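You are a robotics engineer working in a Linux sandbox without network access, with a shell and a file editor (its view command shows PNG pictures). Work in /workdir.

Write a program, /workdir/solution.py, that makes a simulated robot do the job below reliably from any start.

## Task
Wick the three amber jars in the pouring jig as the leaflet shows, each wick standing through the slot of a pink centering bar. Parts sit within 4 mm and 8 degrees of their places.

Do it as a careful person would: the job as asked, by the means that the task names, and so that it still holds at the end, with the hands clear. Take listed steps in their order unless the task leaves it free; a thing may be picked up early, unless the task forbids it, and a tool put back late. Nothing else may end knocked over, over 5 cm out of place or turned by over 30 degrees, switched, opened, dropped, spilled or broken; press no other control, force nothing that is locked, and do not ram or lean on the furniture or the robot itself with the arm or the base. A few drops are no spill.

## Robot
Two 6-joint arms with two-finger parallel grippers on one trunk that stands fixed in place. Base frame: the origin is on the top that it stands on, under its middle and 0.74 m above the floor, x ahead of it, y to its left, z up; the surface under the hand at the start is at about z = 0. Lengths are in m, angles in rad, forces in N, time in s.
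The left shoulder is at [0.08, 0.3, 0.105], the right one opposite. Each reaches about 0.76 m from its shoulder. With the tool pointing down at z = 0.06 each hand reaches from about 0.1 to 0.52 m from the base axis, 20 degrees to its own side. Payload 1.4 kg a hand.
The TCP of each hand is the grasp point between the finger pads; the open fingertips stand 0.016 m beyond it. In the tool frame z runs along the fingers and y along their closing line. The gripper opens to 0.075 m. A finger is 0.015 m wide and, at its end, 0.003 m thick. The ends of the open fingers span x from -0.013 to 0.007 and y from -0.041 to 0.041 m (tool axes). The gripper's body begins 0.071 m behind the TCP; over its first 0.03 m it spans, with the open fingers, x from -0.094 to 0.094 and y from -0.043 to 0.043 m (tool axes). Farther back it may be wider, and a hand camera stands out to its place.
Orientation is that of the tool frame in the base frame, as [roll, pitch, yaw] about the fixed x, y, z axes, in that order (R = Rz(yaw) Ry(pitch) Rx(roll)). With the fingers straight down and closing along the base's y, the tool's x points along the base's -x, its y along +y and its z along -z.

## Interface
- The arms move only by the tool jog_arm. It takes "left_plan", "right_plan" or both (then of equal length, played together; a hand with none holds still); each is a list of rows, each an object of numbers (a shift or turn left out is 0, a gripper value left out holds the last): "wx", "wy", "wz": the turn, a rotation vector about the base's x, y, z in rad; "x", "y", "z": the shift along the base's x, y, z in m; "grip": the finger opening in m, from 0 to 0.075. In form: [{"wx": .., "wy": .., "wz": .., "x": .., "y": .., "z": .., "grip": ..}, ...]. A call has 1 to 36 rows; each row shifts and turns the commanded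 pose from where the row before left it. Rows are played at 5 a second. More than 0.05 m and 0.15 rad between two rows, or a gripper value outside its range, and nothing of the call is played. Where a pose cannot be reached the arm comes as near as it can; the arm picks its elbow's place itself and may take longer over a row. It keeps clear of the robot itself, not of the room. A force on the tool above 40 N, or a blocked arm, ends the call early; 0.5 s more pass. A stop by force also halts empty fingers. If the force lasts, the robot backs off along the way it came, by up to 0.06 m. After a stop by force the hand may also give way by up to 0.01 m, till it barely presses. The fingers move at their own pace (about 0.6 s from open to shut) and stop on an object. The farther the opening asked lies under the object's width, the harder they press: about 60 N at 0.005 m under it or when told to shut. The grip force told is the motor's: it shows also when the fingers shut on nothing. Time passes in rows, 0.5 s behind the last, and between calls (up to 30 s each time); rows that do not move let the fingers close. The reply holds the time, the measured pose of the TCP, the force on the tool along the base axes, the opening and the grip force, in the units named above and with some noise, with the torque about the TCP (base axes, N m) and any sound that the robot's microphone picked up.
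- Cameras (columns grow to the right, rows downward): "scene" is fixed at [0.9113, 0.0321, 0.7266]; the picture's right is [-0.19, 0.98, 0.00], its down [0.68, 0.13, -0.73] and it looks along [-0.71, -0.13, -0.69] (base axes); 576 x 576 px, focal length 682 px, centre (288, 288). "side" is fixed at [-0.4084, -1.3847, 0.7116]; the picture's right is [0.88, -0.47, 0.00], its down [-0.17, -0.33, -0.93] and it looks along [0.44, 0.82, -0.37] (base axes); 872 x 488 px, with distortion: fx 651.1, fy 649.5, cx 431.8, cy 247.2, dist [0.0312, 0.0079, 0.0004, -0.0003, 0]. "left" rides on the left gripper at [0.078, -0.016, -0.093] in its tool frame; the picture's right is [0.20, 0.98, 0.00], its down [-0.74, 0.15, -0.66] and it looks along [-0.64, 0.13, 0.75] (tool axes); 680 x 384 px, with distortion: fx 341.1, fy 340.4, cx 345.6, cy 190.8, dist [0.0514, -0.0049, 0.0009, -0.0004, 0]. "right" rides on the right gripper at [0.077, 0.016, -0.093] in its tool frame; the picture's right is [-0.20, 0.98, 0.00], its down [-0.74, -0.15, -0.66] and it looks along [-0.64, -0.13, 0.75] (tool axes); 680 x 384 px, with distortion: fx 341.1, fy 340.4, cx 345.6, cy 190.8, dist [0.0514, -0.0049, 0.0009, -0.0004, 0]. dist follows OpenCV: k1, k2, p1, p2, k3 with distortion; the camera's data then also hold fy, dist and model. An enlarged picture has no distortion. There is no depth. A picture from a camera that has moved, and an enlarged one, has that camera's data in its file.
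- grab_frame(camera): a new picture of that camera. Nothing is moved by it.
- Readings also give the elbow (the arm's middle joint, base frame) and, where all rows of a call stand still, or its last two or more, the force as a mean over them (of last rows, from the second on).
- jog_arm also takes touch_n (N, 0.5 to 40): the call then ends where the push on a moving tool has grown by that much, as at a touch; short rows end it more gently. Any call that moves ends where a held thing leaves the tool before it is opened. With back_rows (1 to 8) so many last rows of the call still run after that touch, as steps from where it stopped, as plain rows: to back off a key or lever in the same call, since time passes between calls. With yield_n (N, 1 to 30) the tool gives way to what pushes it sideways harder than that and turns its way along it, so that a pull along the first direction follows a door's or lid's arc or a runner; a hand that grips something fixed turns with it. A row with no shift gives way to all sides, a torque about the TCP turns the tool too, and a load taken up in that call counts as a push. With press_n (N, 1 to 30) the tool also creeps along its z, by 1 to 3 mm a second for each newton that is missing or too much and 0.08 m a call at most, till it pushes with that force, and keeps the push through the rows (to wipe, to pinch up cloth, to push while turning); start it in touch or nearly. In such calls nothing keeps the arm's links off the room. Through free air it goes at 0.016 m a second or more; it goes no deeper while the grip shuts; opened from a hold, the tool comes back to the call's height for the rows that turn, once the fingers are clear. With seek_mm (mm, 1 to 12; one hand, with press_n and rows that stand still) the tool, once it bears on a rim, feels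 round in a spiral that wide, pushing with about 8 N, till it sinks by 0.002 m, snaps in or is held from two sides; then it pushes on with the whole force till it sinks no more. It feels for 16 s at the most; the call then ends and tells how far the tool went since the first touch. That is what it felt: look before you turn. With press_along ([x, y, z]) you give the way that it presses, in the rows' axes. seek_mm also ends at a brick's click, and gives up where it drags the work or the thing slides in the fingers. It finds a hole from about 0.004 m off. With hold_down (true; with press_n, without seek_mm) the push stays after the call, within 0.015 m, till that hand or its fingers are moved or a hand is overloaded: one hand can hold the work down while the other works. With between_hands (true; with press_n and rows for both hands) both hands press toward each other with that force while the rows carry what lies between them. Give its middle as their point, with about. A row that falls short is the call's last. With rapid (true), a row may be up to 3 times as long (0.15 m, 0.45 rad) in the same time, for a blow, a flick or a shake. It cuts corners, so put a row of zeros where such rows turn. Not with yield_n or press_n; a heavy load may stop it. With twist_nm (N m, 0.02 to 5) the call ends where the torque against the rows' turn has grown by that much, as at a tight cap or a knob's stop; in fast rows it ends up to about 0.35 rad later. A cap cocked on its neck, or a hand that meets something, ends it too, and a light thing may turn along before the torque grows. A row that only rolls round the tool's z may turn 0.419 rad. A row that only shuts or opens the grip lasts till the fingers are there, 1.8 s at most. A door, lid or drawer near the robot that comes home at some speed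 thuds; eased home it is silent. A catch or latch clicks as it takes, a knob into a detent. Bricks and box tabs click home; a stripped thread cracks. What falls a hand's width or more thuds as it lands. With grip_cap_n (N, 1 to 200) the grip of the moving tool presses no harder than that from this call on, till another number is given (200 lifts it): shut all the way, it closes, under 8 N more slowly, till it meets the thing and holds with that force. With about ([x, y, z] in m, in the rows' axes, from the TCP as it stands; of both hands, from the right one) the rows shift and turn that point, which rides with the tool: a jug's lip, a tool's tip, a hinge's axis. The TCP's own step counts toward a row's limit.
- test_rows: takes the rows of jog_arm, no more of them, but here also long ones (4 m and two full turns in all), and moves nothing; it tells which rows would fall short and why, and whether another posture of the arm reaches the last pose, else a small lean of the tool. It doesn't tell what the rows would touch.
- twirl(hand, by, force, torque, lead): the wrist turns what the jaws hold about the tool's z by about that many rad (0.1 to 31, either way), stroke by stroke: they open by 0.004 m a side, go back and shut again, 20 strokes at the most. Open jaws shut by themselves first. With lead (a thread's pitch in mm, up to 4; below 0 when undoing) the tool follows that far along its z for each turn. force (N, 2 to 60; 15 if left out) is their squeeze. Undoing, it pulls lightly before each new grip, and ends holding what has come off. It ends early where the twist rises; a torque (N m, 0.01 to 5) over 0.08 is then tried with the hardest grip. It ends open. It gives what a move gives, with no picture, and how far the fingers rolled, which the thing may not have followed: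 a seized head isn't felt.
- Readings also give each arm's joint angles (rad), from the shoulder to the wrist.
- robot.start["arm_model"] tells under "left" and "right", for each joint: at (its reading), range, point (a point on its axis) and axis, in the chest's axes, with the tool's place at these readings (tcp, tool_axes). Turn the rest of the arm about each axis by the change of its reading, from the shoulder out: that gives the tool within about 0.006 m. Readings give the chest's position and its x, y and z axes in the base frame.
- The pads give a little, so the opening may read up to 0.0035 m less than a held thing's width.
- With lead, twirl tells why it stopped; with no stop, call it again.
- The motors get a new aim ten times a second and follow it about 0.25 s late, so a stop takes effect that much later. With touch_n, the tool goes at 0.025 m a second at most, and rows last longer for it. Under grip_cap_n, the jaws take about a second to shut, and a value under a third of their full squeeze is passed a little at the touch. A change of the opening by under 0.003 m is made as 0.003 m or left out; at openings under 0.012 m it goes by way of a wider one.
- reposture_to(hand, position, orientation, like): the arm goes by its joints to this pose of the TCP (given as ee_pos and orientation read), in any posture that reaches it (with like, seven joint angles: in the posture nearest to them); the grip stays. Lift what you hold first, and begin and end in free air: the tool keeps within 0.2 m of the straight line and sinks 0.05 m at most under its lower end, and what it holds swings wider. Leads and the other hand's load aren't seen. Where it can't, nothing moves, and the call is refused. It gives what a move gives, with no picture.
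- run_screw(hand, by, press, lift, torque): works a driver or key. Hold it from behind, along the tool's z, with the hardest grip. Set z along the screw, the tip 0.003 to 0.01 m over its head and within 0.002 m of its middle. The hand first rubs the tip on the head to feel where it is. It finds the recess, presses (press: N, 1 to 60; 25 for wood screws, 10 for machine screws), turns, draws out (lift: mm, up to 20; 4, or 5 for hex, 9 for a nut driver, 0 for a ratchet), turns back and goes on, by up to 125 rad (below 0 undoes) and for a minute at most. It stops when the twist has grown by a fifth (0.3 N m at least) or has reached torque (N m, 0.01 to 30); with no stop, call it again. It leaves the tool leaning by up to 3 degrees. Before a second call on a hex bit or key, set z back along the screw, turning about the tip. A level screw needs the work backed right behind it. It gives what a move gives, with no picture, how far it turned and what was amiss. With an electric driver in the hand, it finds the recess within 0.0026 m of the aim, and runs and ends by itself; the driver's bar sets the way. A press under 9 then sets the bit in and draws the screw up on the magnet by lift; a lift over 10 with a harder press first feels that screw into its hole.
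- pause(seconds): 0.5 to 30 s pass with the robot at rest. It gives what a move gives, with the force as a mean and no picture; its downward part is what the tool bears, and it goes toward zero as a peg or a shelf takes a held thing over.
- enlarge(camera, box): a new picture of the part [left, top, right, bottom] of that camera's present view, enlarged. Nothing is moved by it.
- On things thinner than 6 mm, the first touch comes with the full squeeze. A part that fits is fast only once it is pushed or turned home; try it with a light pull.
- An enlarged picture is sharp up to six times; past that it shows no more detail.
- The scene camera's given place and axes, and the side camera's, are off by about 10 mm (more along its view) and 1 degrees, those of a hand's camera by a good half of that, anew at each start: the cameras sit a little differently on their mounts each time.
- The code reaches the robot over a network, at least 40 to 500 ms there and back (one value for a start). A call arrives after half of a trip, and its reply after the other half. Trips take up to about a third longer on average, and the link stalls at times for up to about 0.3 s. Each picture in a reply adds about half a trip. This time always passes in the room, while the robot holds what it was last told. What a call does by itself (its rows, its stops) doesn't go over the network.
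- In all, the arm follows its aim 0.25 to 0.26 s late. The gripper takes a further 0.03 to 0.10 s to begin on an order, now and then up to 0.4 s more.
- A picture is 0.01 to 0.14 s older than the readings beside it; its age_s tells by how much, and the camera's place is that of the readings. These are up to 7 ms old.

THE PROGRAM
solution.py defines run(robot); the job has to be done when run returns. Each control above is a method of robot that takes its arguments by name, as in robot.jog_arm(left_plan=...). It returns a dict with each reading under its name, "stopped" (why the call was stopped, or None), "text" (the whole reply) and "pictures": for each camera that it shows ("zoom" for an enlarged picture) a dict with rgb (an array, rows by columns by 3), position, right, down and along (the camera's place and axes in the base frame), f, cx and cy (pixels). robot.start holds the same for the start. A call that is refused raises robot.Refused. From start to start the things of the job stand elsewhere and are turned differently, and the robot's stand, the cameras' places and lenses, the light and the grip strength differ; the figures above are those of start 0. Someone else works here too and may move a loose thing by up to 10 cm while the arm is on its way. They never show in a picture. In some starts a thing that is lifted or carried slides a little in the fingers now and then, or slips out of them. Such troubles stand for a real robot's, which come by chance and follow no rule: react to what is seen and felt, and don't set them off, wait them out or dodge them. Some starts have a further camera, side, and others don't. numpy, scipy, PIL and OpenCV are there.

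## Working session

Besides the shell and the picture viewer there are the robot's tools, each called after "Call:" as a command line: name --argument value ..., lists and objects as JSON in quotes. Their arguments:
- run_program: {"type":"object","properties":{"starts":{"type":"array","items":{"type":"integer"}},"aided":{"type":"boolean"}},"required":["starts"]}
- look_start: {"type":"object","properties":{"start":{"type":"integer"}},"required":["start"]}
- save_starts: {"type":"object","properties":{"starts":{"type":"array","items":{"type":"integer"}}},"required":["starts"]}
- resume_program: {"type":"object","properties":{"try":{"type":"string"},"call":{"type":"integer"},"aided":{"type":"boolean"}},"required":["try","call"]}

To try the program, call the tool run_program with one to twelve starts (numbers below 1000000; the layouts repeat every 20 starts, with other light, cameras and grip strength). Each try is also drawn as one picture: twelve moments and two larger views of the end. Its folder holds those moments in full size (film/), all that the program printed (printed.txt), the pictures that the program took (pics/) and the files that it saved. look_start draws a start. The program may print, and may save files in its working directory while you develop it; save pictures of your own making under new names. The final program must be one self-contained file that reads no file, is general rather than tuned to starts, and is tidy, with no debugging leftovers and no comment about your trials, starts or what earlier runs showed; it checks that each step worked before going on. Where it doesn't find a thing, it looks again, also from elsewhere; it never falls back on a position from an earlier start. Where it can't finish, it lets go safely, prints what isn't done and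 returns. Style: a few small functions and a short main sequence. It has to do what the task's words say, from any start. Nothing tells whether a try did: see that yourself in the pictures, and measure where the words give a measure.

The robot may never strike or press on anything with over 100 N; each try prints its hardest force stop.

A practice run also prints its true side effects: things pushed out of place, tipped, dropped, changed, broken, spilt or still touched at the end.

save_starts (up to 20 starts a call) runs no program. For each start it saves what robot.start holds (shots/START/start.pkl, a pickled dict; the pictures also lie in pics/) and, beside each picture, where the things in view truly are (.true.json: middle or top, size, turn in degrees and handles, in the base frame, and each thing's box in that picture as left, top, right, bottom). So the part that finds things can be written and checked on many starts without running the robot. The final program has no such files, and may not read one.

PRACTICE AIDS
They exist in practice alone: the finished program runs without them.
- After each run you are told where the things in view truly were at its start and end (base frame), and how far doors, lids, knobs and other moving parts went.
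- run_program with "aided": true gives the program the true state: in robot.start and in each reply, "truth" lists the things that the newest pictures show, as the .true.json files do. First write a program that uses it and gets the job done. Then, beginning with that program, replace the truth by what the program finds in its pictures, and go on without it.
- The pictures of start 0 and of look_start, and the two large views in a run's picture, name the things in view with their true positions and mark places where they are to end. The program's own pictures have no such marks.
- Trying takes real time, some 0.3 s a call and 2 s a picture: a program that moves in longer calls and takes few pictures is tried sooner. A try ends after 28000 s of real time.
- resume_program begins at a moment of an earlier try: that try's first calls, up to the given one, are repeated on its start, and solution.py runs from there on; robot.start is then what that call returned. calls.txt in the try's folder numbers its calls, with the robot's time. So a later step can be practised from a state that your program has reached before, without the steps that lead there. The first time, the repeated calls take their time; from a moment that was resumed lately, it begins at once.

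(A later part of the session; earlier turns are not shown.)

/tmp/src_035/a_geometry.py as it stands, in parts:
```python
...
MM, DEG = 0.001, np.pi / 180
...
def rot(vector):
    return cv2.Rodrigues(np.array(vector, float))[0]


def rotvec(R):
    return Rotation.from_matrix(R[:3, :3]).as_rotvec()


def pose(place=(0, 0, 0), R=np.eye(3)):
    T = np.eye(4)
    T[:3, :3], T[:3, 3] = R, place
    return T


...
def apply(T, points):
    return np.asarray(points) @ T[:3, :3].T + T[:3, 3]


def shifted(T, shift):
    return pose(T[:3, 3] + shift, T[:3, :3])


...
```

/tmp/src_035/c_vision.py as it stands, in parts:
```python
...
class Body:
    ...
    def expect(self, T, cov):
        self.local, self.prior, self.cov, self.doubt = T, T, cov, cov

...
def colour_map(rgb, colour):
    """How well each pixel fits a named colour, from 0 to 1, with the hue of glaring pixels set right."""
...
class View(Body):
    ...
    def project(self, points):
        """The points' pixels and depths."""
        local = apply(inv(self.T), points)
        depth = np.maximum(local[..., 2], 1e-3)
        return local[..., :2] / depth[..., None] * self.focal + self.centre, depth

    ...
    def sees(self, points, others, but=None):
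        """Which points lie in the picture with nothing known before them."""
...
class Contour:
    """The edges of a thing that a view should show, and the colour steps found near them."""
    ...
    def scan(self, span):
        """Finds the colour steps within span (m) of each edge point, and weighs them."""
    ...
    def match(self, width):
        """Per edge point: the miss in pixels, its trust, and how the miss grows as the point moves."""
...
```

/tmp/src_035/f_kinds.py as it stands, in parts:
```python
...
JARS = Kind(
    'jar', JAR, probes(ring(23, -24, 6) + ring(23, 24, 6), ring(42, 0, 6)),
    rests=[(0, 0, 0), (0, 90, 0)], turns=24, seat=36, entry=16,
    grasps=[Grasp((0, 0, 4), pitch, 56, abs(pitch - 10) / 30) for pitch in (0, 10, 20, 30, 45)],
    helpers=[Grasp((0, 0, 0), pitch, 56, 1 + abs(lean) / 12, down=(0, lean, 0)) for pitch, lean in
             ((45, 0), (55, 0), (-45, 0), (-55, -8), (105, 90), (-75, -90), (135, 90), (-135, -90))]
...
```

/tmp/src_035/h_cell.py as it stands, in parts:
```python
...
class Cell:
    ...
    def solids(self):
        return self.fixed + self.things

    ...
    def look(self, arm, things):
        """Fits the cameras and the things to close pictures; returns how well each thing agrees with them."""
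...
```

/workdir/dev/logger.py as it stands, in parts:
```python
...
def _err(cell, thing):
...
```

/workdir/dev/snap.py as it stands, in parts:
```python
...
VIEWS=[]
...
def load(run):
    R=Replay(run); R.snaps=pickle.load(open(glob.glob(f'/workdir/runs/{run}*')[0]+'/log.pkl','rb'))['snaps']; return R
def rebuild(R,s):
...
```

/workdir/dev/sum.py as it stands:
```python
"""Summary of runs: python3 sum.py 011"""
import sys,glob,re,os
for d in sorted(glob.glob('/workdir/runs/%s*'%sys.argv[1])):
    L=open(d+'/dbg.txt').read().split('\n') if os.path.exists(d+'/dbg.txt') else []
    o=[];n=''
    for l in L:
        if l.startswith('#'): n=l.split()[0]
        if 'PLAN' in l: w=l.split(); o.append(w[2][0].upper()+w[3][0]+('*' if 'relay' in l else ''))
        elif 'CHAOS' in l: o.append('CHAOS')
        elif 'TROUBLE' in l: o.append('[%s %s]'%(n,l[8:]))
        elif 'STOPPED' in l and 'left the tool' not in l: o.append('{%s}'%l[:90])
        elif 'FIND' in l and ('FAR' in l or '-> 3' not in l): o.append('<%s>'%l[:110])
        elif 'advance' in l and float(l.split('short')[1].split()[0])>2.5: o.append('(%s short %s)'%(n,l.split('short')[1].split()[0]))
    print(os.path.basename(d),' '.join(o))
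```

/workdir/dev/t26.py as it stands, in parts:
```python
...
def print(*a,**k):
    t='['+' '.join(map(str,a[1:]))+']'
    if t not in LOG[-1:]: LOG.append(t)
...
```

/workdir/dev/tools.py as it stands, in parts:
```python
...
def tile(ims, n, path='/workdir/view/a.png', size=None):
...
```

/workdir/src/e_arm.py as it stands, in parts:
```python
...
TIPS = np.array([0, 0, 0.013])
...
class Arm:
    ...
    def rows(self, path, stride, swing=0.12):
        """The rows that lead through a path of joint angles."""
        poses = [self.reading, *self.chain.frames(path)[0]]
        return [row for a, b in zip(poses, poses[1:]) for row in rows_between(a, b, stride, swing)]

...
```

```bash
cd /workdir/dev; export OMP_NUM_THREADS=1; python3 sum.py 036; grep -h EASE ../runs/036_*/dbg.txt; grep -n "PLAN.*wick" ../runs/036_start263/dbg.txt | head -3; awk '/PLAN.*wick/{f=1} f' ../runs/036_start263/dbg.txt | grep -v "fix True" | cut -c1-230 | head -120
```

```text
036_start261 Lj Rj Rj Rw Rw Rw Rb Rb (#441 short 2.9) (#443 short 3.6) Rb* Rb (#725 short 3.2)
036_start263 Rj Lj Rj Rw [#204 the wick does not sit in the fingers as it was gripped] Lw [#227 a wick is not where it was] Lw [#242 a wick is not where it was] Rw Lw Rw [#401 the wick does not sit in the fingers as it was gripped] Rw [#440 the wick does not sit in the fingers as it was gripped] Rw [#480 the wick does not sit in the fingers as it was gripped] Rw [#535 the wick does not sit in the fingers as it was gripped] <#572 FIND wick 2 -> 3 FAR(272 71 20)> [#572 no wick can be taken where it lies] Rw [#620 the wick does not sit in the fingers as it was gripped] <#656 FIND wick 2 -> 3 FAR(272 74 20)> [#656 no wick can be taken where it lies] Rw [#699 the wick does not sit in the fingers as it was gripped]
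036_start265 Lj Lj Lj Lw Lw Rw Rb Rb Lb* Lw Lb Lb
036_start269 Rj Lj Lj Rw Lw Rw Rb Rb Lb
036_start270 Lj Lj Lj Lw Rw Lw Rb Rb Rb
036_start276 Lj Lj Lj Lw Lw Rw Rb Rb Lb
036_start278 Lj Lj Rj Rw Rw Lw Rb Lb (#503 short 3.1) Rb
036_start279 Lj Lj Rj Lw Lw Rw Rb Lb Rb
#143   EASE [-0.5 -1.6 -4.5] moved [0.8 0.4 0.6] [ 0.6 -1.1  3.4]
#619   EASE [-2.3 -3.3 -2.7] moved [-0.1  0.2  0.5] [-2.8 -2.  -0.3]
#506   EASE [-1.9  4.1 -3.6] moved [ 0.1 -1.   0.6] [-0.1  1.7  2.3]
71:#184 PLAN right wick [337. -57.  57.] -> [ 221. -120.   69.]  g1 cost 1.3
89:#223 PLAN left wick [243.  65.  66.] -> [222.  56.  69.]  g4 cost 3.1
99:#238 PLAN left wick [246.  72.  68.] -> [222.  56.  69.]  g2 cost 2.4
#184 PLAN right wick [337. -57.  57.] -> [ 221. -120.   69.]  g1 cost 1.3
#185   grip 19.8 -> 19.7 [-1.3 -0.1 -0.6|-0.1 -0.2 -0.1]
#188   fix False [0.0 0.0 0.0|-0.0 -0.0 0.0]
#189   look hand [-0.2 0.0 -0.5|-0.1 -0.0 0.1] | wick 0.65 err(1.5 0.1 -1.8 y0 t1/0 z58) d[0.4 -1.1 -0.6|0.5 -0.2 -2.1]
#191 #192   settle [-0.6 0.3 0.7|0.4 -0.2 0.1]
#192   look hand [0.4 0.0 0.0|0.1 0.1 -0.1] | wick 0.73 err(0.7 -1.0 -2.5 y-3 t0/0 z58) d[-1.2 0.6 -0.7|-0.4 -0.1 -3.3]
#194 #200   advance short -1.5 [0.3 0.6 1.5|-0.1 -0.1 0.1]
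#201   grip 0.0 -> 0.7 [-0.4 0.6 -0.4|0.0 0.1 0.2]
#204   look hand [0.0 0.0 0.0|0.0 0.0 -0.0] | wick 0.22 err(0.0 0.6 0.1 y-1 t0/0 z142) held[-0.2 0.1 -4.1|0.1 0.5 0.2] | jar 0.91 err(-0.5 0.1 -0.1 t0/0 z48) d[0.2 0.0 -0.1|0.1 -0.0 0.0]
TROUBLE the wick does not sit in the fingers as it was gripped
#208 #212   advance short -0.1 [-0.3 -0.3 0.2|0.1 -0.3 -0.1]
#213   grip 12.8 -> 12.6 [0.0 0.3 0.2|0.0 -0.1 -0.0]
#217   fix False [0.0 -0.0 0.0|-0.0 -0.0 0.0]
#219   grip 75.0 -> 75.1 [-0.6 0.1 1.1|-0.2 -0.3 -0.2]
#223 FOUND IN PLACE wick FAR(251 77 66)
#223 PLAN left wick [243.  65.  66.] -> [222.  56.  69.]  g4 cost 3.1
#224   grip 19.8 -> 19.7 [-0.4 1.0 -0.8|0.1 0.0 -0.2]
#226   fix False [-0.0 -0.0 0.0|0.0 0.0 0.0]
#227   look hand [-0.0 -0.0 0.0|0.0 0.0 0.0] | wick 0.04 FAR(248 74 66) d[3.7 -1.6 0.1|0.0 0.4 -1.8]
TROUBLE a wick is not where it was
#230   fix False [-0.0 -0.0 0.0|0.0 0.0 0.0]
#233   grip 75.0 -> 74.8 [0.1 0.3 0.1|0.1 -0.4 0.1]
#238 FOUND IN PLACE wick FAR(253 84 68)
#238 PLAN left wick [246.  72.  68.] -> [222.  56.  69.]  g2 cost 2.4
#239   grip 19.8 -> 19.7 [-1.1 -0.4 0.4|0.0 -0.0 -0.0]
#242   look hand [0.0 0.0 0.0|-0.0 0.0 -0.0] | wick 0.04 FAR(245 86 68) d[0.9 -8.6 -0.0|0.2 0.1 -6.9]
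TROUBLE a wick is not where it was
#246   grip 75.0 -> 75.1 [0.1 -0.8 0.5|0.1 -0.0 0.0]
#256   fix False [0.0 -0.0 0.0|-0.0 0.0 -0.0]
#259   fix False [-0.0 0.0 -0.0|0.0 -0.0 0.0]
#273   fix False [0.0 0.0 -0.0|-0.0 0.0 -0.0]
#275   fix False [0.1 -0.2 0.4|0.1 0.0 0.1]
#275   fix False [0.0 -0.3 0.4|0.1 0.0 0.1]
#275   fix False [0.3 0.0 0.0|0.2 0.0 0.1]
#276 FIND wick 2 -> 3 err(0.0 -0.1 -0.2 y-3 t0/0 z58)
#276 PLAN right wick [ 337. -117.   57.] -> [222. -32.  69.]  g2 cost 1.7
#277   grip 19.8 -> 20.1 [-1.0 -1.4 0.3|-0.1 -0.0 -0.2]
#279   fix False [0.0 -0.0 -0.0|-0.0 -0.0 0.0]
#280   look hand [-0.6 -0.3 -0.1|-0.0 0.0 0.1] | wick 0.93 err(-0.1 -0.2 0.1 y-2 t0/0 z58) d[-0.1 0.2 0.9|-0.2 0.1 2.2]
#283 #284   settle [-0.5 0.8 -0.5|0.1 -0.2 0.8]
#284   look hand [-0.1 0.4 0.0|-0.0 -0.0 0.0] | wick 0.93 err(0.0 -0.5 0.0 y-2 t0/0 z58) d[-0.3 -0.1 -0.0|-0.2 0.1 -0.2]
#287 #292   advance short -1.6 [1.1 -0.2 1.5|0.0 -0.2 -0.4]
#293   grip 0.0 -> 0.7 [-0.1 -0.3 0.2|-0.2 0.2 0.2]
#296   look hand [-0.1 -0.1 -0.1|-0.0 0.0 -0.0] | wick 0.82 err(0.2 -0.2 -0.0 y-1 t0/0 z140) held[-1.1 0.2 -1.4|0.3 0.1 0.6] | jar 0.92 err(0.3 0.1 -0.0 t0/0 z48) d[0.0 -0.1 -0.0|0.1 -0.1 0.0]
#299 #300   settle [0.1 0.2 -0.1|0.0 0.2 0.2]
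#300   look hand [0.5 0.2 -0.1|-0.0 0.0 -0.1] | wick 0.80 err(0.0 -0.6 0.1 y-1 t0/0 z134) held[-0.7 0.3 -1.5|0.3 -0.0 0.5] | jar 0.95 err(0.4 0.1 -0.0 t0/0 z48) d[-0.0 -0.1 -0.0|0.1 -0.1 0.0]
#303 #320   advance short -0.2 [0.9 -0.5 -0.1|0.1 0.1 -0.0]
#321   grip 12.8 -> 12.6 [-0.2 0.6 0.4|-0.1 -0.0 -0.0]
#323   look hand [-0.3 -0.1 0.2|0.0 0.0 0.0] | wick 0.77 err(0.7 0.2 -0.5 y-1 t0/0 z69) d[0.2 0.6 -0.3|0.1 -0.4 0.0]
#329   grip 75.0 -> 75.1 [-0.1 0.3 -0.1|-0.2 -0.0 -0.3]
#330 PLAN left wick [337.   3.  58.] -> [222.  56.  69.]  g3 cost 1.9
#331   grip 19.8 -> 20.1 [0.4 0.5 -0.2|-0.0 0.0 -0.0]
#334   fix False [0.0 0.0 -0.0|-0.0 0.0 0.0]
#335   look hand [-0.7 0.4 -0.4|0.0 -0.0 -0.1] | wick 0.86 err(-0.0 -0.3 -0.1 y2 t0/0 z58) d[0.1 -0.1 0.1|0.1 0.2 0.5]
#337 #339   settle [0.2 0.3 0.3|-0.2 0.1 0.0]
#339   look hand [-0.2 0.2 -0.1|0.1 0.0 -0.0] | wick 0.91 err(-0.0 -0.3 -0.1 y2 t0/0 z58) d[0.0 -0.0 -0.0|0.2 0.2 -0.5]
#341 #346   advance short -0.4 [-0.5 -0.8 0.3|-0.2 -0.0 -0.2]
#347   grip 0.0 -> 0.7 [0.6 0.6 1.5|0.1 0.3 0.4]
#350   look hand [-0.3 0.1 -0.0|0.0 0.0 0.0] | wick 0.67 err(-0.5 0.1 0.2 y0 t0/0 z140) held[-0.5 -0.0 -1.9|-0.2 -0.6 -0.7] | jar 1.16 err(-0.4 -0.2 -0.1 t0/0 z48) d[0.2 0.0 -0.1|0.0 0.0 0.0]
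#352 #353   settle [-0.3 0.2 -0.3|0.1 -0.0 -0.2]
#353   look hand [0.4 -0.3 -0.0|0.0 -0.0 0.0] | wick 0.68 err(0.5 -0.2 0.6 y2 t0/0 z134) held[-0.4 -0.2 -2.3|-0.5 -0.5 -1.0] | jar 1.15 err(-0.4 -0.2 0.0 t0/0 z48) d[-0.0 0.1 0.0|0.0 0.1 0.0]
#355 #372   advance short 0.0 [0.4 0.0 -0.2|-0.0 0.1 -0.2]
#373   grip 12.8 -> 12.6 [0.6 -0.2 0.8|0.2 -0.2 0.1]
#375   look hand [0.0 0.3 -0.1|-0.1 0.0 -0.0] | wick 0.71 err(0.6 -0.1 0.2 y1 t0/0 z69) d[0.1 0.1 0.1|0.1 0.2 0.0]
#380   grip 75.0 -> 74.8 [0.2 0.2 0.0|0.1 -0.1 -0.1]
#381 PLAN right wick [ 327. -182.   58.] -> [ 221. -120.   69.]  g4 cost 2.1
#382   grip 19.8 -> 19.7 [0.2 -0.0 -0.1|0.0 -0.0 -0.0]
#384   fix False [0.0 0.0 0.0|-0.0 -0.0 0.0]
#385   look hand [-0.9 -0.8 -0.3|-0.1 -0.1 0.0] | wick 0.93 err(-0.0 0.2 0.3 y-3 t0/0 z58) d[0.2 -0.0 0.5|-0.0 0.3 0.6]
#388 #389   settle [-0.1 1.2 -0.0|-0.0 0.2 0.1]
#389   look hand [-0.3 -0.3 -0.2|-0.0 0.0 0.0] | wick 0.94 err(0.1 0.0 0.2 y-2 t0/0 z58) d[-0.2 -0.0 -0.1|-0.0 0.3 0.9]
#392 #397   advance short -0.1 [-0.5 0.3 0.1|-0.1 0.3 0.0]
#398   grip 0.0 -> 0.7 [0.1 -0.3 0.4|0.1 -0.2 0.1]
#401   fix False [0.0 0.0 -0.0|-0.0 -0.0 -0.0]
#401   look hand [0.0 0.0 -0.0|-0.0 -0.0 -0.0] | wick 0.17 err(0.0 -0.6 0.3 y-0 t1/0 z139) held[0.4 0.1 -0.6|-0.2 -0.0 0.1] | jar 0.95 err(-0.6 0.1 -0.1 t0/0 z48) d[-0.0 0.0 -0.1|0.2 -0.1 0.0]
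TROUBLE the wick does not sit in the fingers as it was gripped
#404 #408   advance short -0.5 [0.9 -0.1 -0.1|-0.1 0.1 0.0]
#409   grip 12.8 -> 12.6 [0.4 -0.0 0.6|-0.1 0.2 -0.2]
#413   fix False [0.0 0.0 -0.0|0.0 -0.0 -0.0]
#415   grip 75.0 -> 75.1 [-0.5 0.6 0.8|-0.1 -0.0 -0.1]
#419 FIND wick 2 -> 3 err(-0.1 0.9 0.6 y-2 t0/0 z58)
#419 PLAN right wick [ 325. -181.   59.] -> [ 221. -120.   69.]  g6 cost 3.5
#420   grip 19.8 -> 20.1 [-0.3 -0.7 -0.5|0.1 -0.1 -0.1]
#422   fix False [0.0 0.0 -0.0|0.0 -0.0 -0.0]
#423   look hand [-0.1 -0.3 0.1|-0.0 -0.0 -0.0] | wick 0.91 err(0.2 0.0 0.3 y-3 t0/0 z58) d[0.9 -0.1 -0.3|-0.0 -0.1 -1.2]
#426 #427   settle [-0.5 0.6 0.7|-0.2 0.1 -0.1]
#427   look hand [-0.4 -0.5 -0.2|0.0 -0.0 -0.0] | wick 0.93 err(0.2 0.2 0.3 y-3 t0/0 z58) d[-0.2 0.1 0.0|0.0 -0.2 0.5]
#430 #436   advance short -0.8 [0.3 -0.1 0.8|-0.0 -0.2 -0.2]
#437   grip 0.0 -> 0.3 [-0.7 0.2 0.1|-0.1 -0.0 -0.1]
#440   fix False [0.0 0.0 0.0|-0.0 0.0 -0.0]
#440   look hand [0.0 0.0 0.0|-0.0 0.0 -0.0] | wick 0.25 err(-0.4 0.1 -0.0 y0 t1/0 z140) held[-0.3 0.1 -1.6|-0.1 0.1 -0.3] | jar 0.91 err(-0.6 0.1 -0.1 t0/0 z48) d[-0.0 -0.0 -0.1|0.2 -0.1 0.0]
TROUBLE the wick does not sit in the fingers as it was gripped
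#443 #447   advance short 0.4 [-1.0 -0.3 0.5|-0.1 -0.6 0.1]
#448   grip 12.8 -> 12.6 [0.7 0.7 0.1|-0.1 0.1 -0.1]
#452   fix False [0.0 -0.0 -0.0|0.0 -0.0 0.0]
#454   grip 75.0 -> 75.1 [-0.1 -0.5 0.5|-0.1 -0.3 -0.3]
#459 FIND wick 2 -> 3 err(-0.2 -0.3 0.1 y1 t0/0 z58)
#459 PLAN right wick [ 328. -181.   58.] -> [ 221. -120.   69.]  g1 cost 6.0
#460   grip 19.8 -> 19.7 [-0.1 -0.2 -0.2|0.1 0.0 -0.0]
#462   fix False [0.0 0.0 0.0|0.0 0.0 0.0]
#463   look hand [0.1 -0.3 0.1|-0.0 -0.0 -0.0] | wick 0.92 err(-0.2 -0.5 0.4 y-2 t0/0 z58) d[-0.1 0.0 0.2|0.0 0.2 -2.7]
#466 #467   settle [-0.4 -0.2 -1.4|-0.0 -0.0 -0.4]
#467   look hand [-0.2 -0.2 -0.2|-0.0 -0.0 0.0] | wick 0.95 err(-0.1 -0.7 0.1 y-0 t0/0 z58) d[-0.2 0.0 -0.2|0.0 0.1 1.6]
#470 #476   advance short -0.8 [0.2 -0.7 0.8|0.0 0.2 -0.4]
#477   grip 0.0 -> 0.7 [-0.5 0.4 0.4|-0.3 -0.2 -0.1]
#480   look hand [0.0 -0.0 -0.0|-0.0 -0.0 -0.0] | wick 0.23 err(-0.2 -0.2 0.0 y-1 t0/0 z140) held[-0.1 0.1 -2.2|0.1 -0.1 0.0] | jar 0.98 err(-0.5 0.1 -0.2 t0/0 z48) d[0.0 -0.0 -0.2|0.2 -0.1 -0.0]
TROUBLE the wick does not sit in the fingers as it was gripped
#484 #489   advance short -0.4 [0.5 -0.2 0.3|-0.2 0.1 0.3]
#490   grip 12.8 -> 12.6 [-0.2 0.3 -0.3|0.0 0.0 -0.0]
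#494   grip 75.0 -> 75.1 [0.1 -0.1 0.5|0.1 -0.1 -0.2]
#503   fix False [0.0 0.0 -0.0|0.0 0.0 -0.0]
#514   fix False [-0.0 0.0 0.0|0.0 -0.0 -0.0]
#516   fix False [0.4 0.1 0.0|-0.1 0.0 -0.0]
#516   fix False [0.2 0.1 0.2|0.1 0.0 0.0]
#517 FIND wick 2 -> 3 err(0.4 -0.2 -0.8 y-2 t0/0 z58)
#517 PLAN right wick [ 327. -181.   57.] -> [ 221. -120.   69.]  g4 cost 7.1
#518   grip 19.8 -> 19.4 [0.1 -0.4 0.6|-0.2 -0.1 0.1]
#520   fix False [0.0 0.0 0.0|-0.0 0.0 -0.0]
#521   look hand [-0.0 -0.5 0.2|-0.0 0.0 0.0] | wick 0.93 err(-0.4 -0.1 0.3 y-2 t0/0 z58) d[-0.4 -0.6 1.1|0.0 -0.4 0.5]
#523 #524   settle [0.1 0.0 -1.1|-0.1 -0.3 0.1]
```

View /workdir/runs/036_start263/film.png

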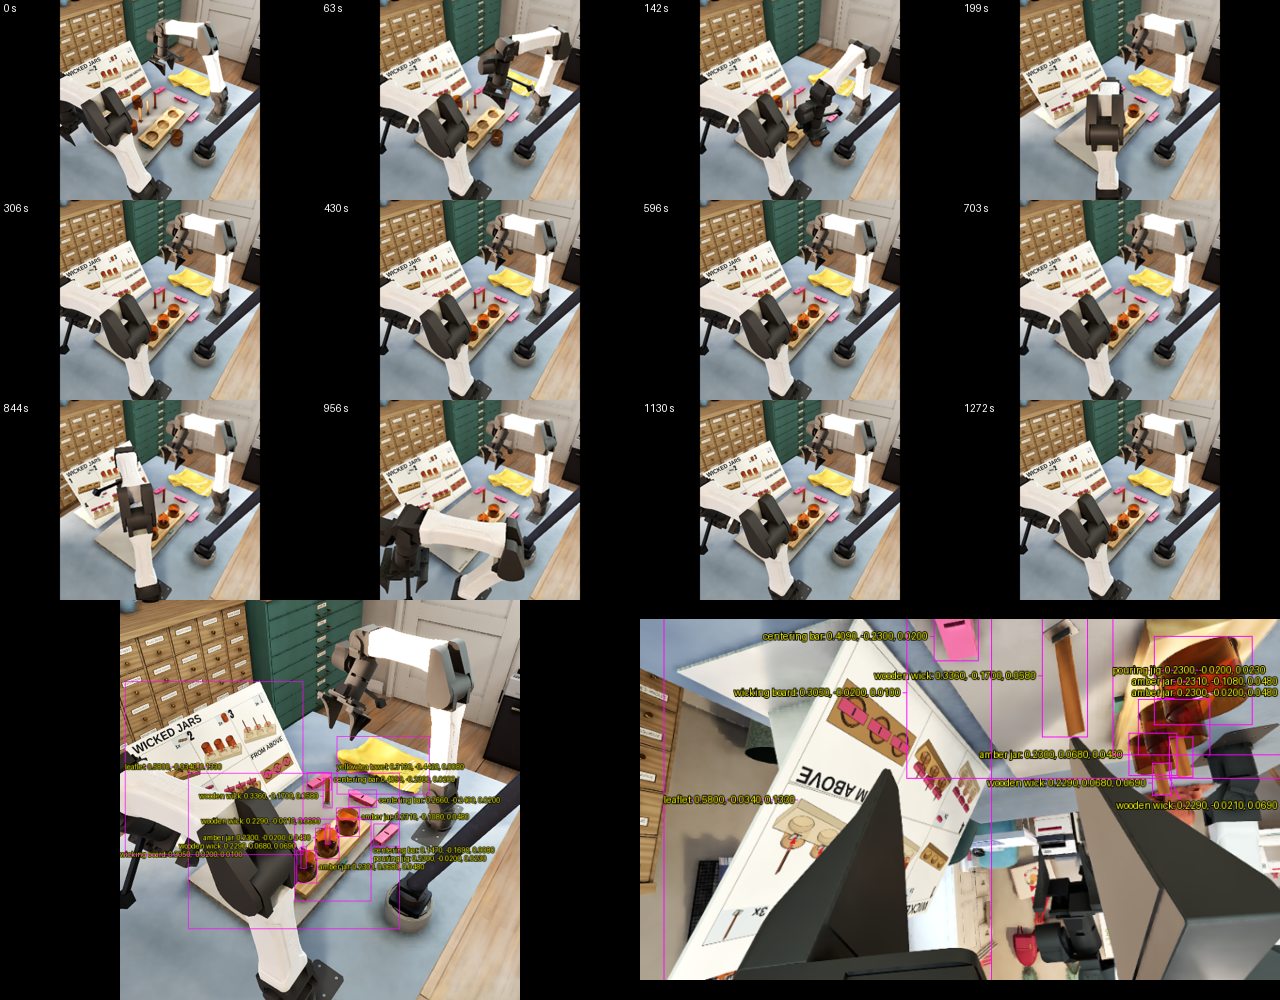

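```bash
cd /workdir/dev; export OMP_NUM_THREADS=1; cat snap.py; python3 snap.py 036_start263 204 401 440
```

```text
"""Rebuilds the program's state at a look of an earlier run, with today's code."""
from tools import *
exec(load_src('k')); ECHO=True
exec(open('/workdir/dev/logger.py').read().split('_SNAPS = []')[0])
class Missing(Exception): pass
class Still:
    replay=True
    def __init__(s,R,n):
        s.start,s.R,s.i,s.truth=R.start,R,n,None; s.group=[]
        while n<len(R.log) and R.log[n][0] in('grab_frame','enlarge'):
            key=(R.log[n][0],R.log[n][1]['camera'])
            if key in [g[0] for g in s.group]: break
            s.group.append((key,n)); n+=1
        seen={}
        for _,k in s.group:
            for t in R.log[k][2].get('truth') or []: seen[t['name'],tuple(t['centre'])]=t
        s.truth=list(seen.values())
    def get(s,name,camera):
        for key,k in s.group:
            if key==(name,camera):
                r=dict(s.R.log[k][2]); r['pictures']={c:dict(p,rgb=cv2.imread(s.R.files[k])[:,:,::-1]) for c,p in r['pictures'].items()}; return r
        raise Missing
    def grab_frame(s,camera): return s.get('grab_frame',camera)
    def enlarge(s,camera,box): return s.get('enlarge',camera)
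VIEWS=[]
@_wrap(Cell,'view')
def _(old,cell,*a,**k):
    try: v=old(cell,*a,**k)
    except Missing: return None
    if v: VIEWS.append(v)
    return v
def load(run):
    R=Replay(run); R.snaps=pickle.load(open(glob.glob(f'/workdir/runs/{run}*')[0]+'/log.pkl','rb'))['snaps']; return R
def rebuild(R,s):
    c=Cell(Still(R,s['n'])); VIEWS.clear()
    c.jig=Body(s['jig'],JIG); c.board,c.leaflet=Body(c.jig.T,BOARD),[Body(c.jig.T,LEAFLET)]; c.fixed+=[c.jig,c.board]; c.scene.expect(*s['scene'])
    c.cameras+=[None]*s.get('scene_ok',True)
    c.greys=R.__dict__.setdefault('greys',c.greys); c.greys.update(s.get('greys',{}))
    if s['truejig'] is not None: c._jig=s['truejig']
    for a,d in zip(c.arms,s['arms']):
        a.q,a.gap,a.mount,a.reading=d['q'],d['gap'],d['mount'],d['reading']; a.chain.errors,a.chain.cov=d['errors'],d['cov']; a.fixes=9; a.renew()
    for d in s['things']:
        k=KINDS[d['kind']]; t=Thing(k,d['local'],d['level']); t.expect(d['prior'],d['cov']); t.local=d['local']
        t.grasp=None if d['grasp'] is None else (k.grasps+k.helpers)[d['grasp']]
        for i in d['held']: c.arms[i].load=t; t.parent=c.arms[i].hand
        c.things.append(t)
    return c,c.arms[s['arm']],[c.things[i] for i in s['focus']]
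def show(c,things,k=1):
    out=[]
    for v in VIEWS:
        im=np.ascontiguousarray(((v.image/255)**0.8*255).astype(np.uint8)[:,:,::-1])
        for ct in contours([(v,t) for t in things+[c.jig,c.board]],c.solids()):
            ct.scan(0.002); tr=ct.match(0.3)[1]
            for p,o,w in zip(ct.pixels,ct.outline,tr):
                q=np.round(p*16).astype(int); cv2.circle(im,(int(q[0]),int(q[1])),20,((0,255,0) if o else (255,255,0)) if w>0.2 else (255,0,0),-1,cv2.LINE_AA,4)
        out.append(im)
    return out
if __name__=='__main__':
    R=load(sys.argv[1]); ims=[]
    for n in map(int,sys.argv[2:]):
        s=[s for s in R.snaps if s['n']==n][0]; c,arm,things=rebuild(R,s)
        if s['what']=='look': c.look(arm,things)
        else: c.refresh(arm)
        ims+=show(c,things)
    tile(ims,min(3,len(ims)),size=(600,400))
#204   look hand [0.0 0.0 0.0|0.0 0.0 -0.0] | wick 0.22 err(0.0 0.6 0.1 y-1 t0/0 z142) held[-0.2 0.1 -4.1|0.1 0.5 0.2] | jar 0.91 err(-0.5 0.1 -0.1 t0/0 z48) d[0.2 0.0 -0.1|0.1 -0.0 0.0]
#401   look hand [0.0 0.0 -0.0|-0.0 -0.0 -0.0] | wick 0.17 err(0.0 -0.6 0.3 y-0 t1/0 z139) held[0.4 0.1 -0.6|-0.2 -0.0 0.1] | jar 0.95 err(-0.6 0.1 -0.1 t0/0 z48) d[-0.0 0.0 -0.1|0.2 -0.1 0.0]
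#440   look hand [0.0 0.0 0.0|-0.0 0.0 -0.0] | wick 0.25 err(-0.4 0.1 -0.0 y0 t1/0 z140) held[-0.3 0.1 -1.6|-0.1 0.1 -0.3] | jar 0.91 err(-0.6 0.1 -0.1 t0/0 z48) d[-0.0 -0.0 -0.1|0.2 -0.1 0.0]
```

View /workdir/view/a.png

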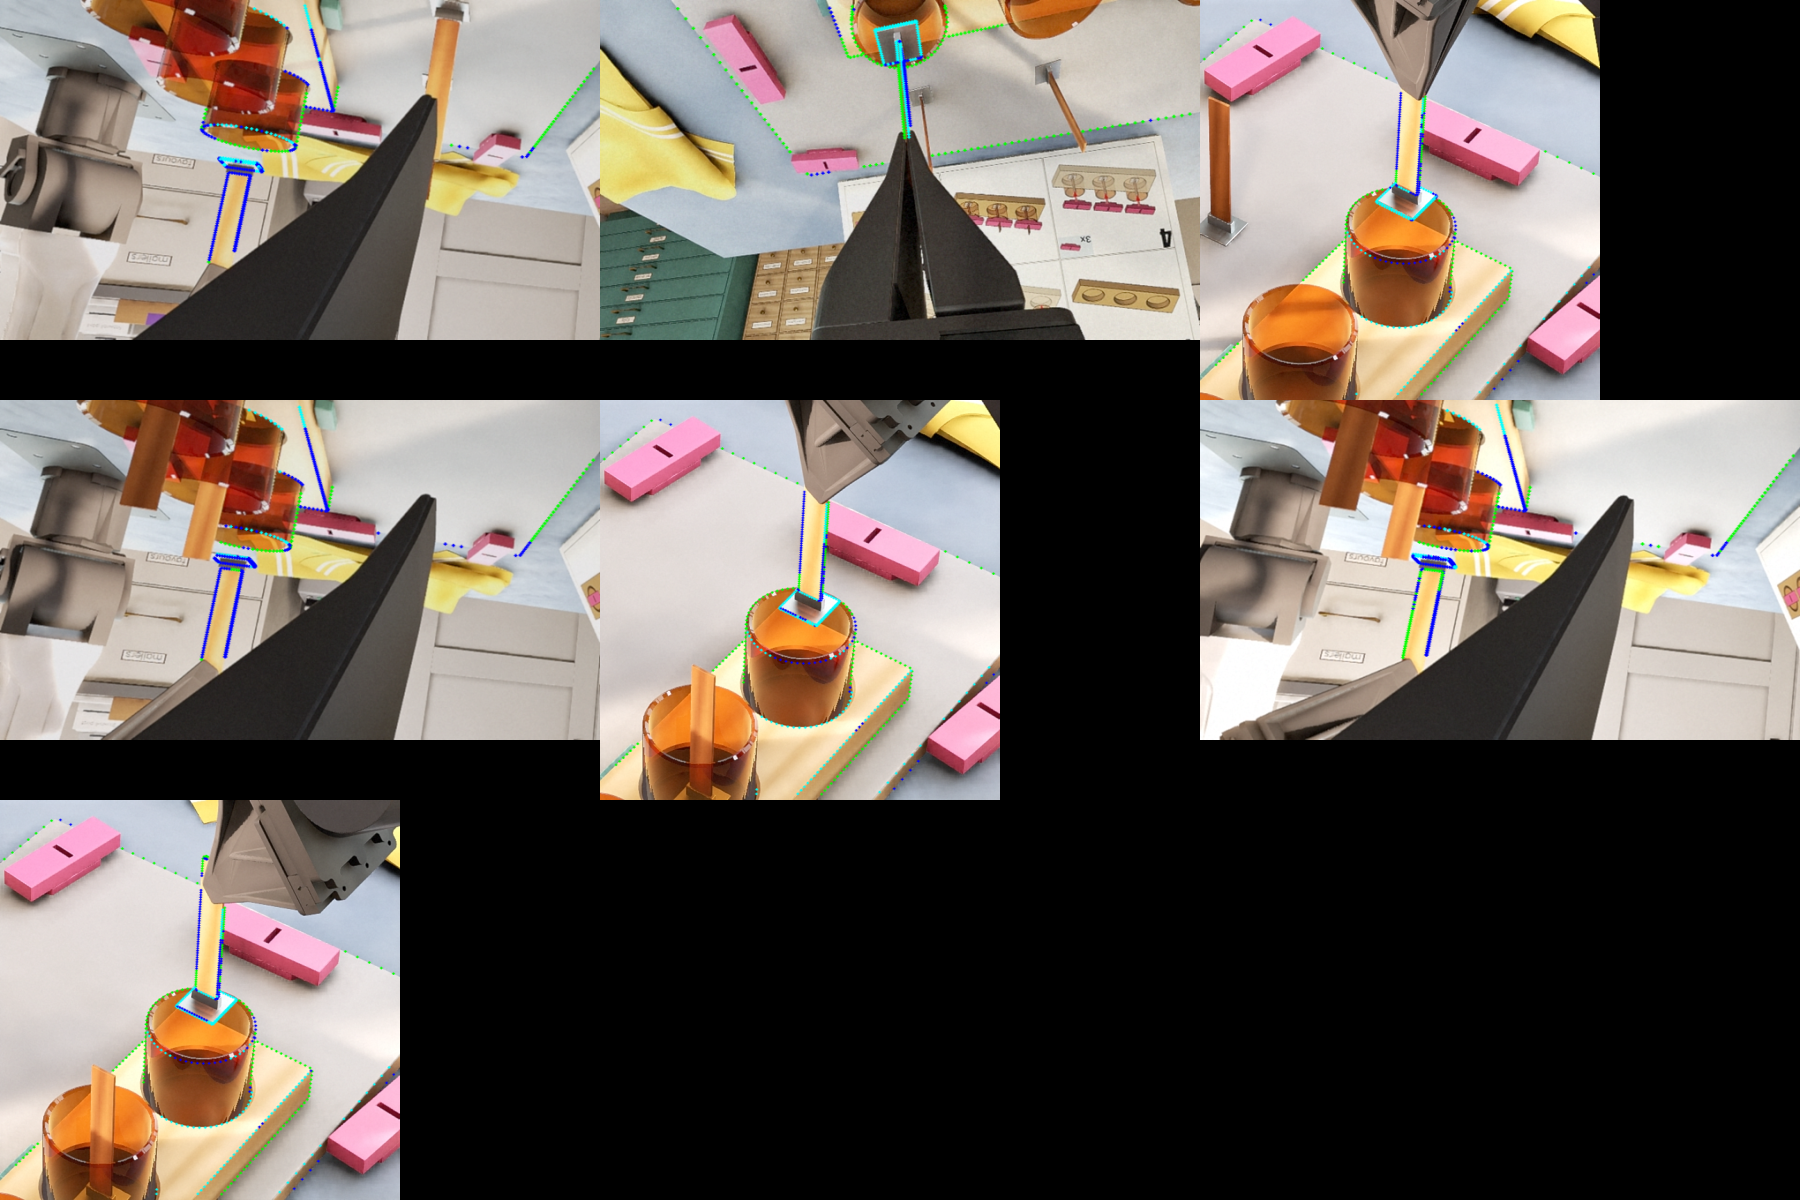

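```bash
cd /workdir/dev; export OMP_NUM_THREADS=1; cat looks.py; cat > t55.py <<'EOF'
"""colour along the middle of a wick in looks"""
from snap import *
R=load(sys.argv[1])
for n in map(int,sys.argv[2:]):
    s=[s for s in R.snaps if s['n']==n][0]; c,arm,things=rebuild(R,s); c.look(arm,things); t=things[0]
    for v in VIEWS:
        P=apply(t.T,np.array([(0,0,z*MM) for z in range(-35,40,8)])); P=P[v.sees(P,c.solids(),t)]
        if not len(P): continue
        px=v.project(P)[0].round().astype(int); rgb=np.minimum(v.image[px[:,1],px[:,0]]/np.float32(v.white),1).astype(np.float32)
        print(' white',np.round(v.white),'raw',v.image[px[::2,1],px[::2,0]].tolist(),'\n   hsv',cv2.cvtColor(rgb[None],cv2.COLOR_RGB2HSV)[0][::2].round(2).tolist().__repr__()[:0],[tuple(np.round(x,2).tolist()) for x in cv2.cvtColor(rgb[None],cv2.COLOR_RGB2HSV)[0][::2].astype(float)],colour_map(rgb[None],'wick')[0].round(2))
EOF
python3 t55.py 036_start263 204 401
```

```text
"""looks.py RUN..: re-runs every look and fix of runs with today's code; error statistics against the truth."""
from snap import *
import snap, time, re, collections
snap.ECHO=False; os.chdir('/tmp')
if os.environ.get('NOWB'): snap.Cell.balanced=lambda s,v,g:v
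st=collections.defaultdict(list); t0=time.time(); fails=[]
for run in sys.argv[1:]:
    R=load(run)
    for s in R.snaps:
        if s['what']=='find': continue
        c,arm,things=rebuild(R,s)
        if s['what']=='refresh':
            v=c.view(arm); ok=c.fix(arm,v,arm.q); st['fix'].append([ok]*4); fails+=[] if ok else ['%s:%d'%(run[-2:],s['n'])]; continue
        sc=c.look(arm,things)
        for t,q in zip(things,sc):
            e=snap._err(c,t); m=re.match(r'err\((\S+) (\S+) (\S+)',e)
            if m:
                d=np.array([float(x) for x in m.groups()]); st[t.kind.name+('-held' if t.parent else '')].append([norm(d[:2]),abs(d[2]),q,norm(d)>2.5])
for k,v in sorted(st.items()):
    v=np.array(v,float); print('%-10s n%d'%(k,len(v)),'ok %d'%v[:,0].sum() if k=='fix' else 'xy mean %.2f p95 %.2f  z mean %.2f p95 %.2f  score mean %.2f p5 %.2f  bad %d'%(v[:,0].mean(),np.percentile(v[:,0],95),v[:,1].mean(),np.percentile(v[:,1],95),v[:,2].mean(),np.percentile(v[:,2],5),v[:,3].sum()))
print('%.0f s'%(time.time()-t0),'unfixed',*fails)
#204   look hand [0.0 0.0 0.0|0.0 0.0 -0.0] | wick 0.22 err(0.0 0.6 0.1 y-1 t0/0 z142) held[-0.2 0.1 -4.1|0.1 0.5 0.2] | jar 0.91 err(-0.5 0.1 -0.1 t0/0 z48) d[0.2 0.0 -0.1|0.1 -0.0 0.0]
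 white [255. 240. 222.] raw [[223, 167, 86], [224, 171, 86], [222, 179, 97], [221, 189, 117]] 
   hsv  [(38.05, 0.56, 0.87), (39.78, 0.56, 0.88), (42.8, 0.5, 0.87), (46.09, 0.39, 0.87)] [0. 0. 0. 0. 0. 0. 0.]
 white [255. 245. 233.] raw [[165, 116, 67], [184, 131, 71], [230, 189, 124], [179, 121, 66]] 
   hsv  [(30.99, 0.56, 0.65), (33.07, 0.58, 0.72), (38.76, 0.41, 0.9), (30.15, 0.6, 0.7)] [0.93 0.78 0.7  1.   0.   0.23 1.  ]
 white [255. 238. 227.] raw [[253, 200, 106], [255, 198, 102], [254, 204, 109], [255, 222, 136]] 
   hsv  [(42.47, 0.53, 0.99), (41.52, 0.55, 1.0), (43.65, 0.52, 1.0), (49.68, 0.4, 1.0)] [0.85 0.75 0.94 0.9  0.81 0.53 0.35]
#401   look hand [0.0 0.0 -0.0|-0.0 -0.0 -0.0] | wick 0.17 err(0.0 -0.6 0.3 y-0 t1/0 z139) held[0.4 0.1 -0.6|-0.2 -0.0 0.1] | jar 0.95 err(-0.6 0.1 -0.1 t0/0 z48) d[-0.0 0.0 -0.1|0.2 -0.1 0.0]
 white [255. 244. 231.] raw [[222, 160, 78], [224, 168, 83], [226, 183, 100], [224, 196, 122]] 
   hsv  [(35.88, 0.61, 0.87), (38.12, 0.59, 0.88), (42.05, 0.51, 0.89), (47.24, 0.4, 0.88)] [0.3 0.  0.  0.  0.  0.  0.  0. ]
 white [255. 240. 222.] raw [[253, 196, 102], [255, 196, 100], [255, 204, 111], [255, 218, 129]] 
   hsv  [(40.31, 0.54, 0.99), (40.06, 0.55, 1.0), (42.09, 0.5, 1.0), (46.99, 0.42, 1.0)] [0.88 0.86 0.93 0.88 0.74 0.55 0.43]
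```

```bash
cd /workdir/dev; export OMP_NUM_THREADS=1; cat > t56.py <<'EOF'
from snap import *
R=load(sys.argv[1]); ims=[]
for n in map(int,sys.argv[2:]):
    s=[s for s in R.snaps if s['n']==n][0]; c,arm,things=rebuild(R,s); c.look(arm,things); t=things[0]
    for v in VIEWS:
        ct=Contour(v,t,c.solids())
        if len(ct.local)<4: continue
        ct.scan(0.002); m,tr,_,_=ct.match(0.3); o=ct.outline
        k=ct.weight.argmax(1); f=ct.found[np.arange(len(k)),k]
        print('n',o.sum(),'scale px/mm %.1f'%(np.median(ct.scale)/1000),'trust %.2f'%tr[o].mean(),'best weight %.2f'%ct.weight.max(1)[o].mean(),'at mm',(f/ct.scale*1000)[o][::6].round(1))
        lo=np.maximum(ct.pixels.min(0)-25,0).astype(int); hi=(ct.pixels.max(0)+25).astype(int); K=4
        im=cv2.resize(v.image[lo[1]:hi[1],lo[0]:hi[0],::-1],None,fx=K,fy=K,interpolation=cv2.INTER_CUBIC)
        for p in ct.pixels[o]: cv2.circle(im,tuple(np.round((p-lo+0.5)*K-0.5).astype(int).tolist()),1,(255,0,0),-1)
        ims.append(im)
tile(ims,len(ims),size=(360,700))
EOF
python3 t56.py 036_start263 204 401
```

```text
#204   look hand [0.0 0.0 0.0|0.0 0.0 -0.0] | wick 0.22 err(0.0 0.6 0.1 y-1 t0/0 z142) held[-0.2 0.1 -4.1|0.1 0.5 0.2] | jar 0.91 err(-0.5 0.1 -0.1 t0/0 z48) d[0.2 0.0 -0.1|0.1 -0.0 0.0]
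n 121 scale px/mm 1.7 trust 0.10 best weight 0.11 at mm [-0.2 -0.  -0.2 -0.2 -0.2 -0.1 -0.  -0.1 -0.1 -0.8 -0.7 -0.6  0.2  0.4  0.2  0.5  0.4  0.2  0.7 -0.3 -1.3]
n 66 scale px/mm 2.2 trust 0.46 best weight 0.91 at mm [-0.  -0.1 -0.1 -0.2 -0.2  0.6 -1.6 -1.6 -1.5 -1.5 -1.5]
n 80 scale px/mm 2.9 trust 0.24 best weight 0.27 at mm [-0.3 -0.9 -0.9 -0.1  0.1 -0.1 -0.2  0.1  0.1  0.   0.1  0.  -0.  -0.2]
#401   look hand [0.0 0.0 -0.0|-0.0 -0.0 -0.0] | wick 0.17 err(0.0 -0.6 0.3 y-0 t1/0 z139) held[0.4 0.1 -0.6|-0.2 -0.0 0.1] | jar 0.95 err(-0.6 0.1 -0.1 t0/0 z48) d[-0.0 0.0 -0.1|0.2 -0.1 0.0]
n 132 scale px/mm 1.7 trust 0.11 best weight 0.13 at mm [ 0.7  0.7  0.2  0.   0.1  0.1  0.   0.1  0.  -0.7 -0.8 -0.3 -0.1 -0.4 -0.4 -0.5  0.1  0.2  0.1  0.1  0.6 -0.4]
n 83 scale px/mm 2.9 trust 0.24 best weight 0.29 at mm [-0.4 -0.9 -0.3 -0.2 -0.2 -0.3 -0.2  0.1  0.2  0.1  0.3  0.3  0.2 -1.5]
```

View /workdir/view/a.png

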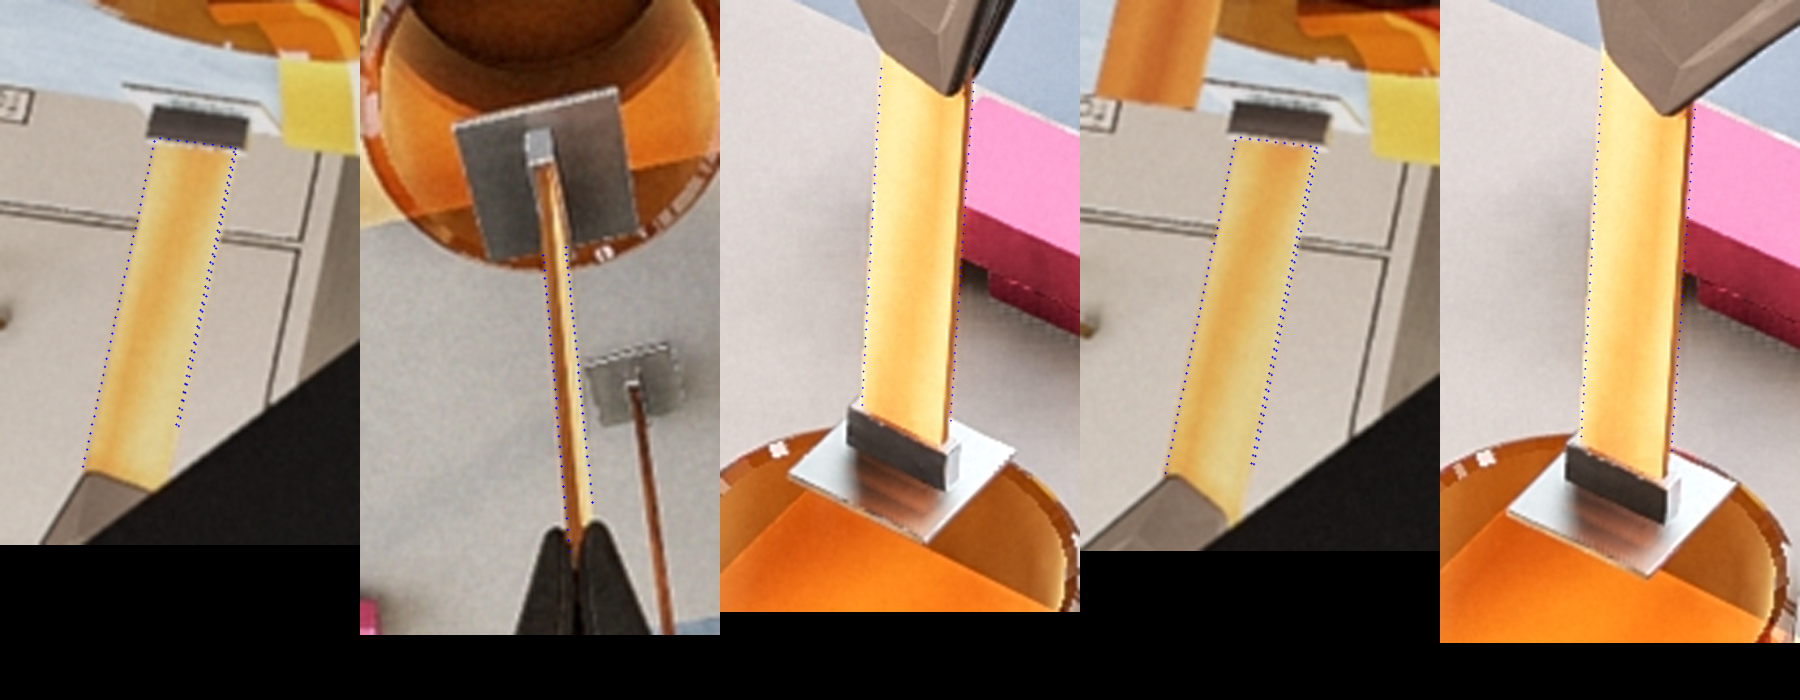

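```bash
cd /workdir/dev; export OMP_NUM_THREADS=1; cat > t57.py <<'EOF'
"""colour score and colour-free score, for right and for displaced priors"""
from snap import *
import snap, re
snap.ECHO=False; os.chdir('/tmp'); rng=np.random.default_rng(1); rows=[]
def blind(thing,views,others):
    tr=[np.zeros(1)]
    for v in views:
        c=Contour(v,thing,others)
        if len(c.local)>3:
            c.plain[:]=True; c.scan(2*MM); tr.append(c.match(0.3)[1][c.outline]/0.4)
    return np.concatenate(tr).mean()
for run in sys.argv[2:]:
    R=load(run)
    for s in R.snaps:
        if s['what']!='look' or not s['focus']: continue
        for wrong in (0,1):
            c,arm,things=rebuild(R,s); t=things[0]
            if wrong:
                if rng.random()<0.4: continue
                if t.parent:
                    T=t.local; P=pose(TIPS/2); T=P@pose((0,0,rng.uniform(0,0.008)),rot(Y*rng.choice([-1,1])*rng.uniform(25,60)*DEG))@inv(P)@T
                else:
                    a=rng.uniform(0,7); T=shifted(t.local,rng.uniform(0.02,0.07)*np.array([np.cos(a),np.sin(a),0]))
                t.expect(T,t.cov)
            before=None
            if wrong: before=rebuild(R,s)[2][0].T; VIEWS.clear()
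            sc=c.look(arm,things)
            if wrong:
                off=inv(before)@t.T
                if norm(off[:3,3])<0.006 and (t.kind is JARS and off[2,2]>0.97 or norm(rotvec(off))<12*DEG): continue
            rows.append((run,s['n'],t.kind.name,bool(t.parent),wrong,sc[0],blind(t,VIEWS,c.solids()),snap._err(c,t)))
pickle.dump(rows,open(sys.argv[1],'wb'))
EOF
A="036_start263 036_start261 036_start265 036_start269 035_start240 035_start241 035_start242 033_start225 032_start183 032_start174"; B="036_start270 036_start276 036_start278 036_start279 035_start248 035_start254 035_start255 035_start256 035_start257 030_start156"
ls -d ../runs/033* | head -10 | xargs -n1 basename | tr '\n' ' '
(time python3 t57.py /tmp/b1.pkl $A) > /tmp/b1.log 2>&1 & (python3 t57.py /tmp/b2.pkl $B) > /tmp/b2.log 2>&1; wait; tail -4 /tmp/b1.log /tmp/b2.log
```

```text
033_start183 033_start221 033_start223 033_start225 033_start228 033_start230 033_start231 033_start239 tail: option used in invalid context -- 4
```

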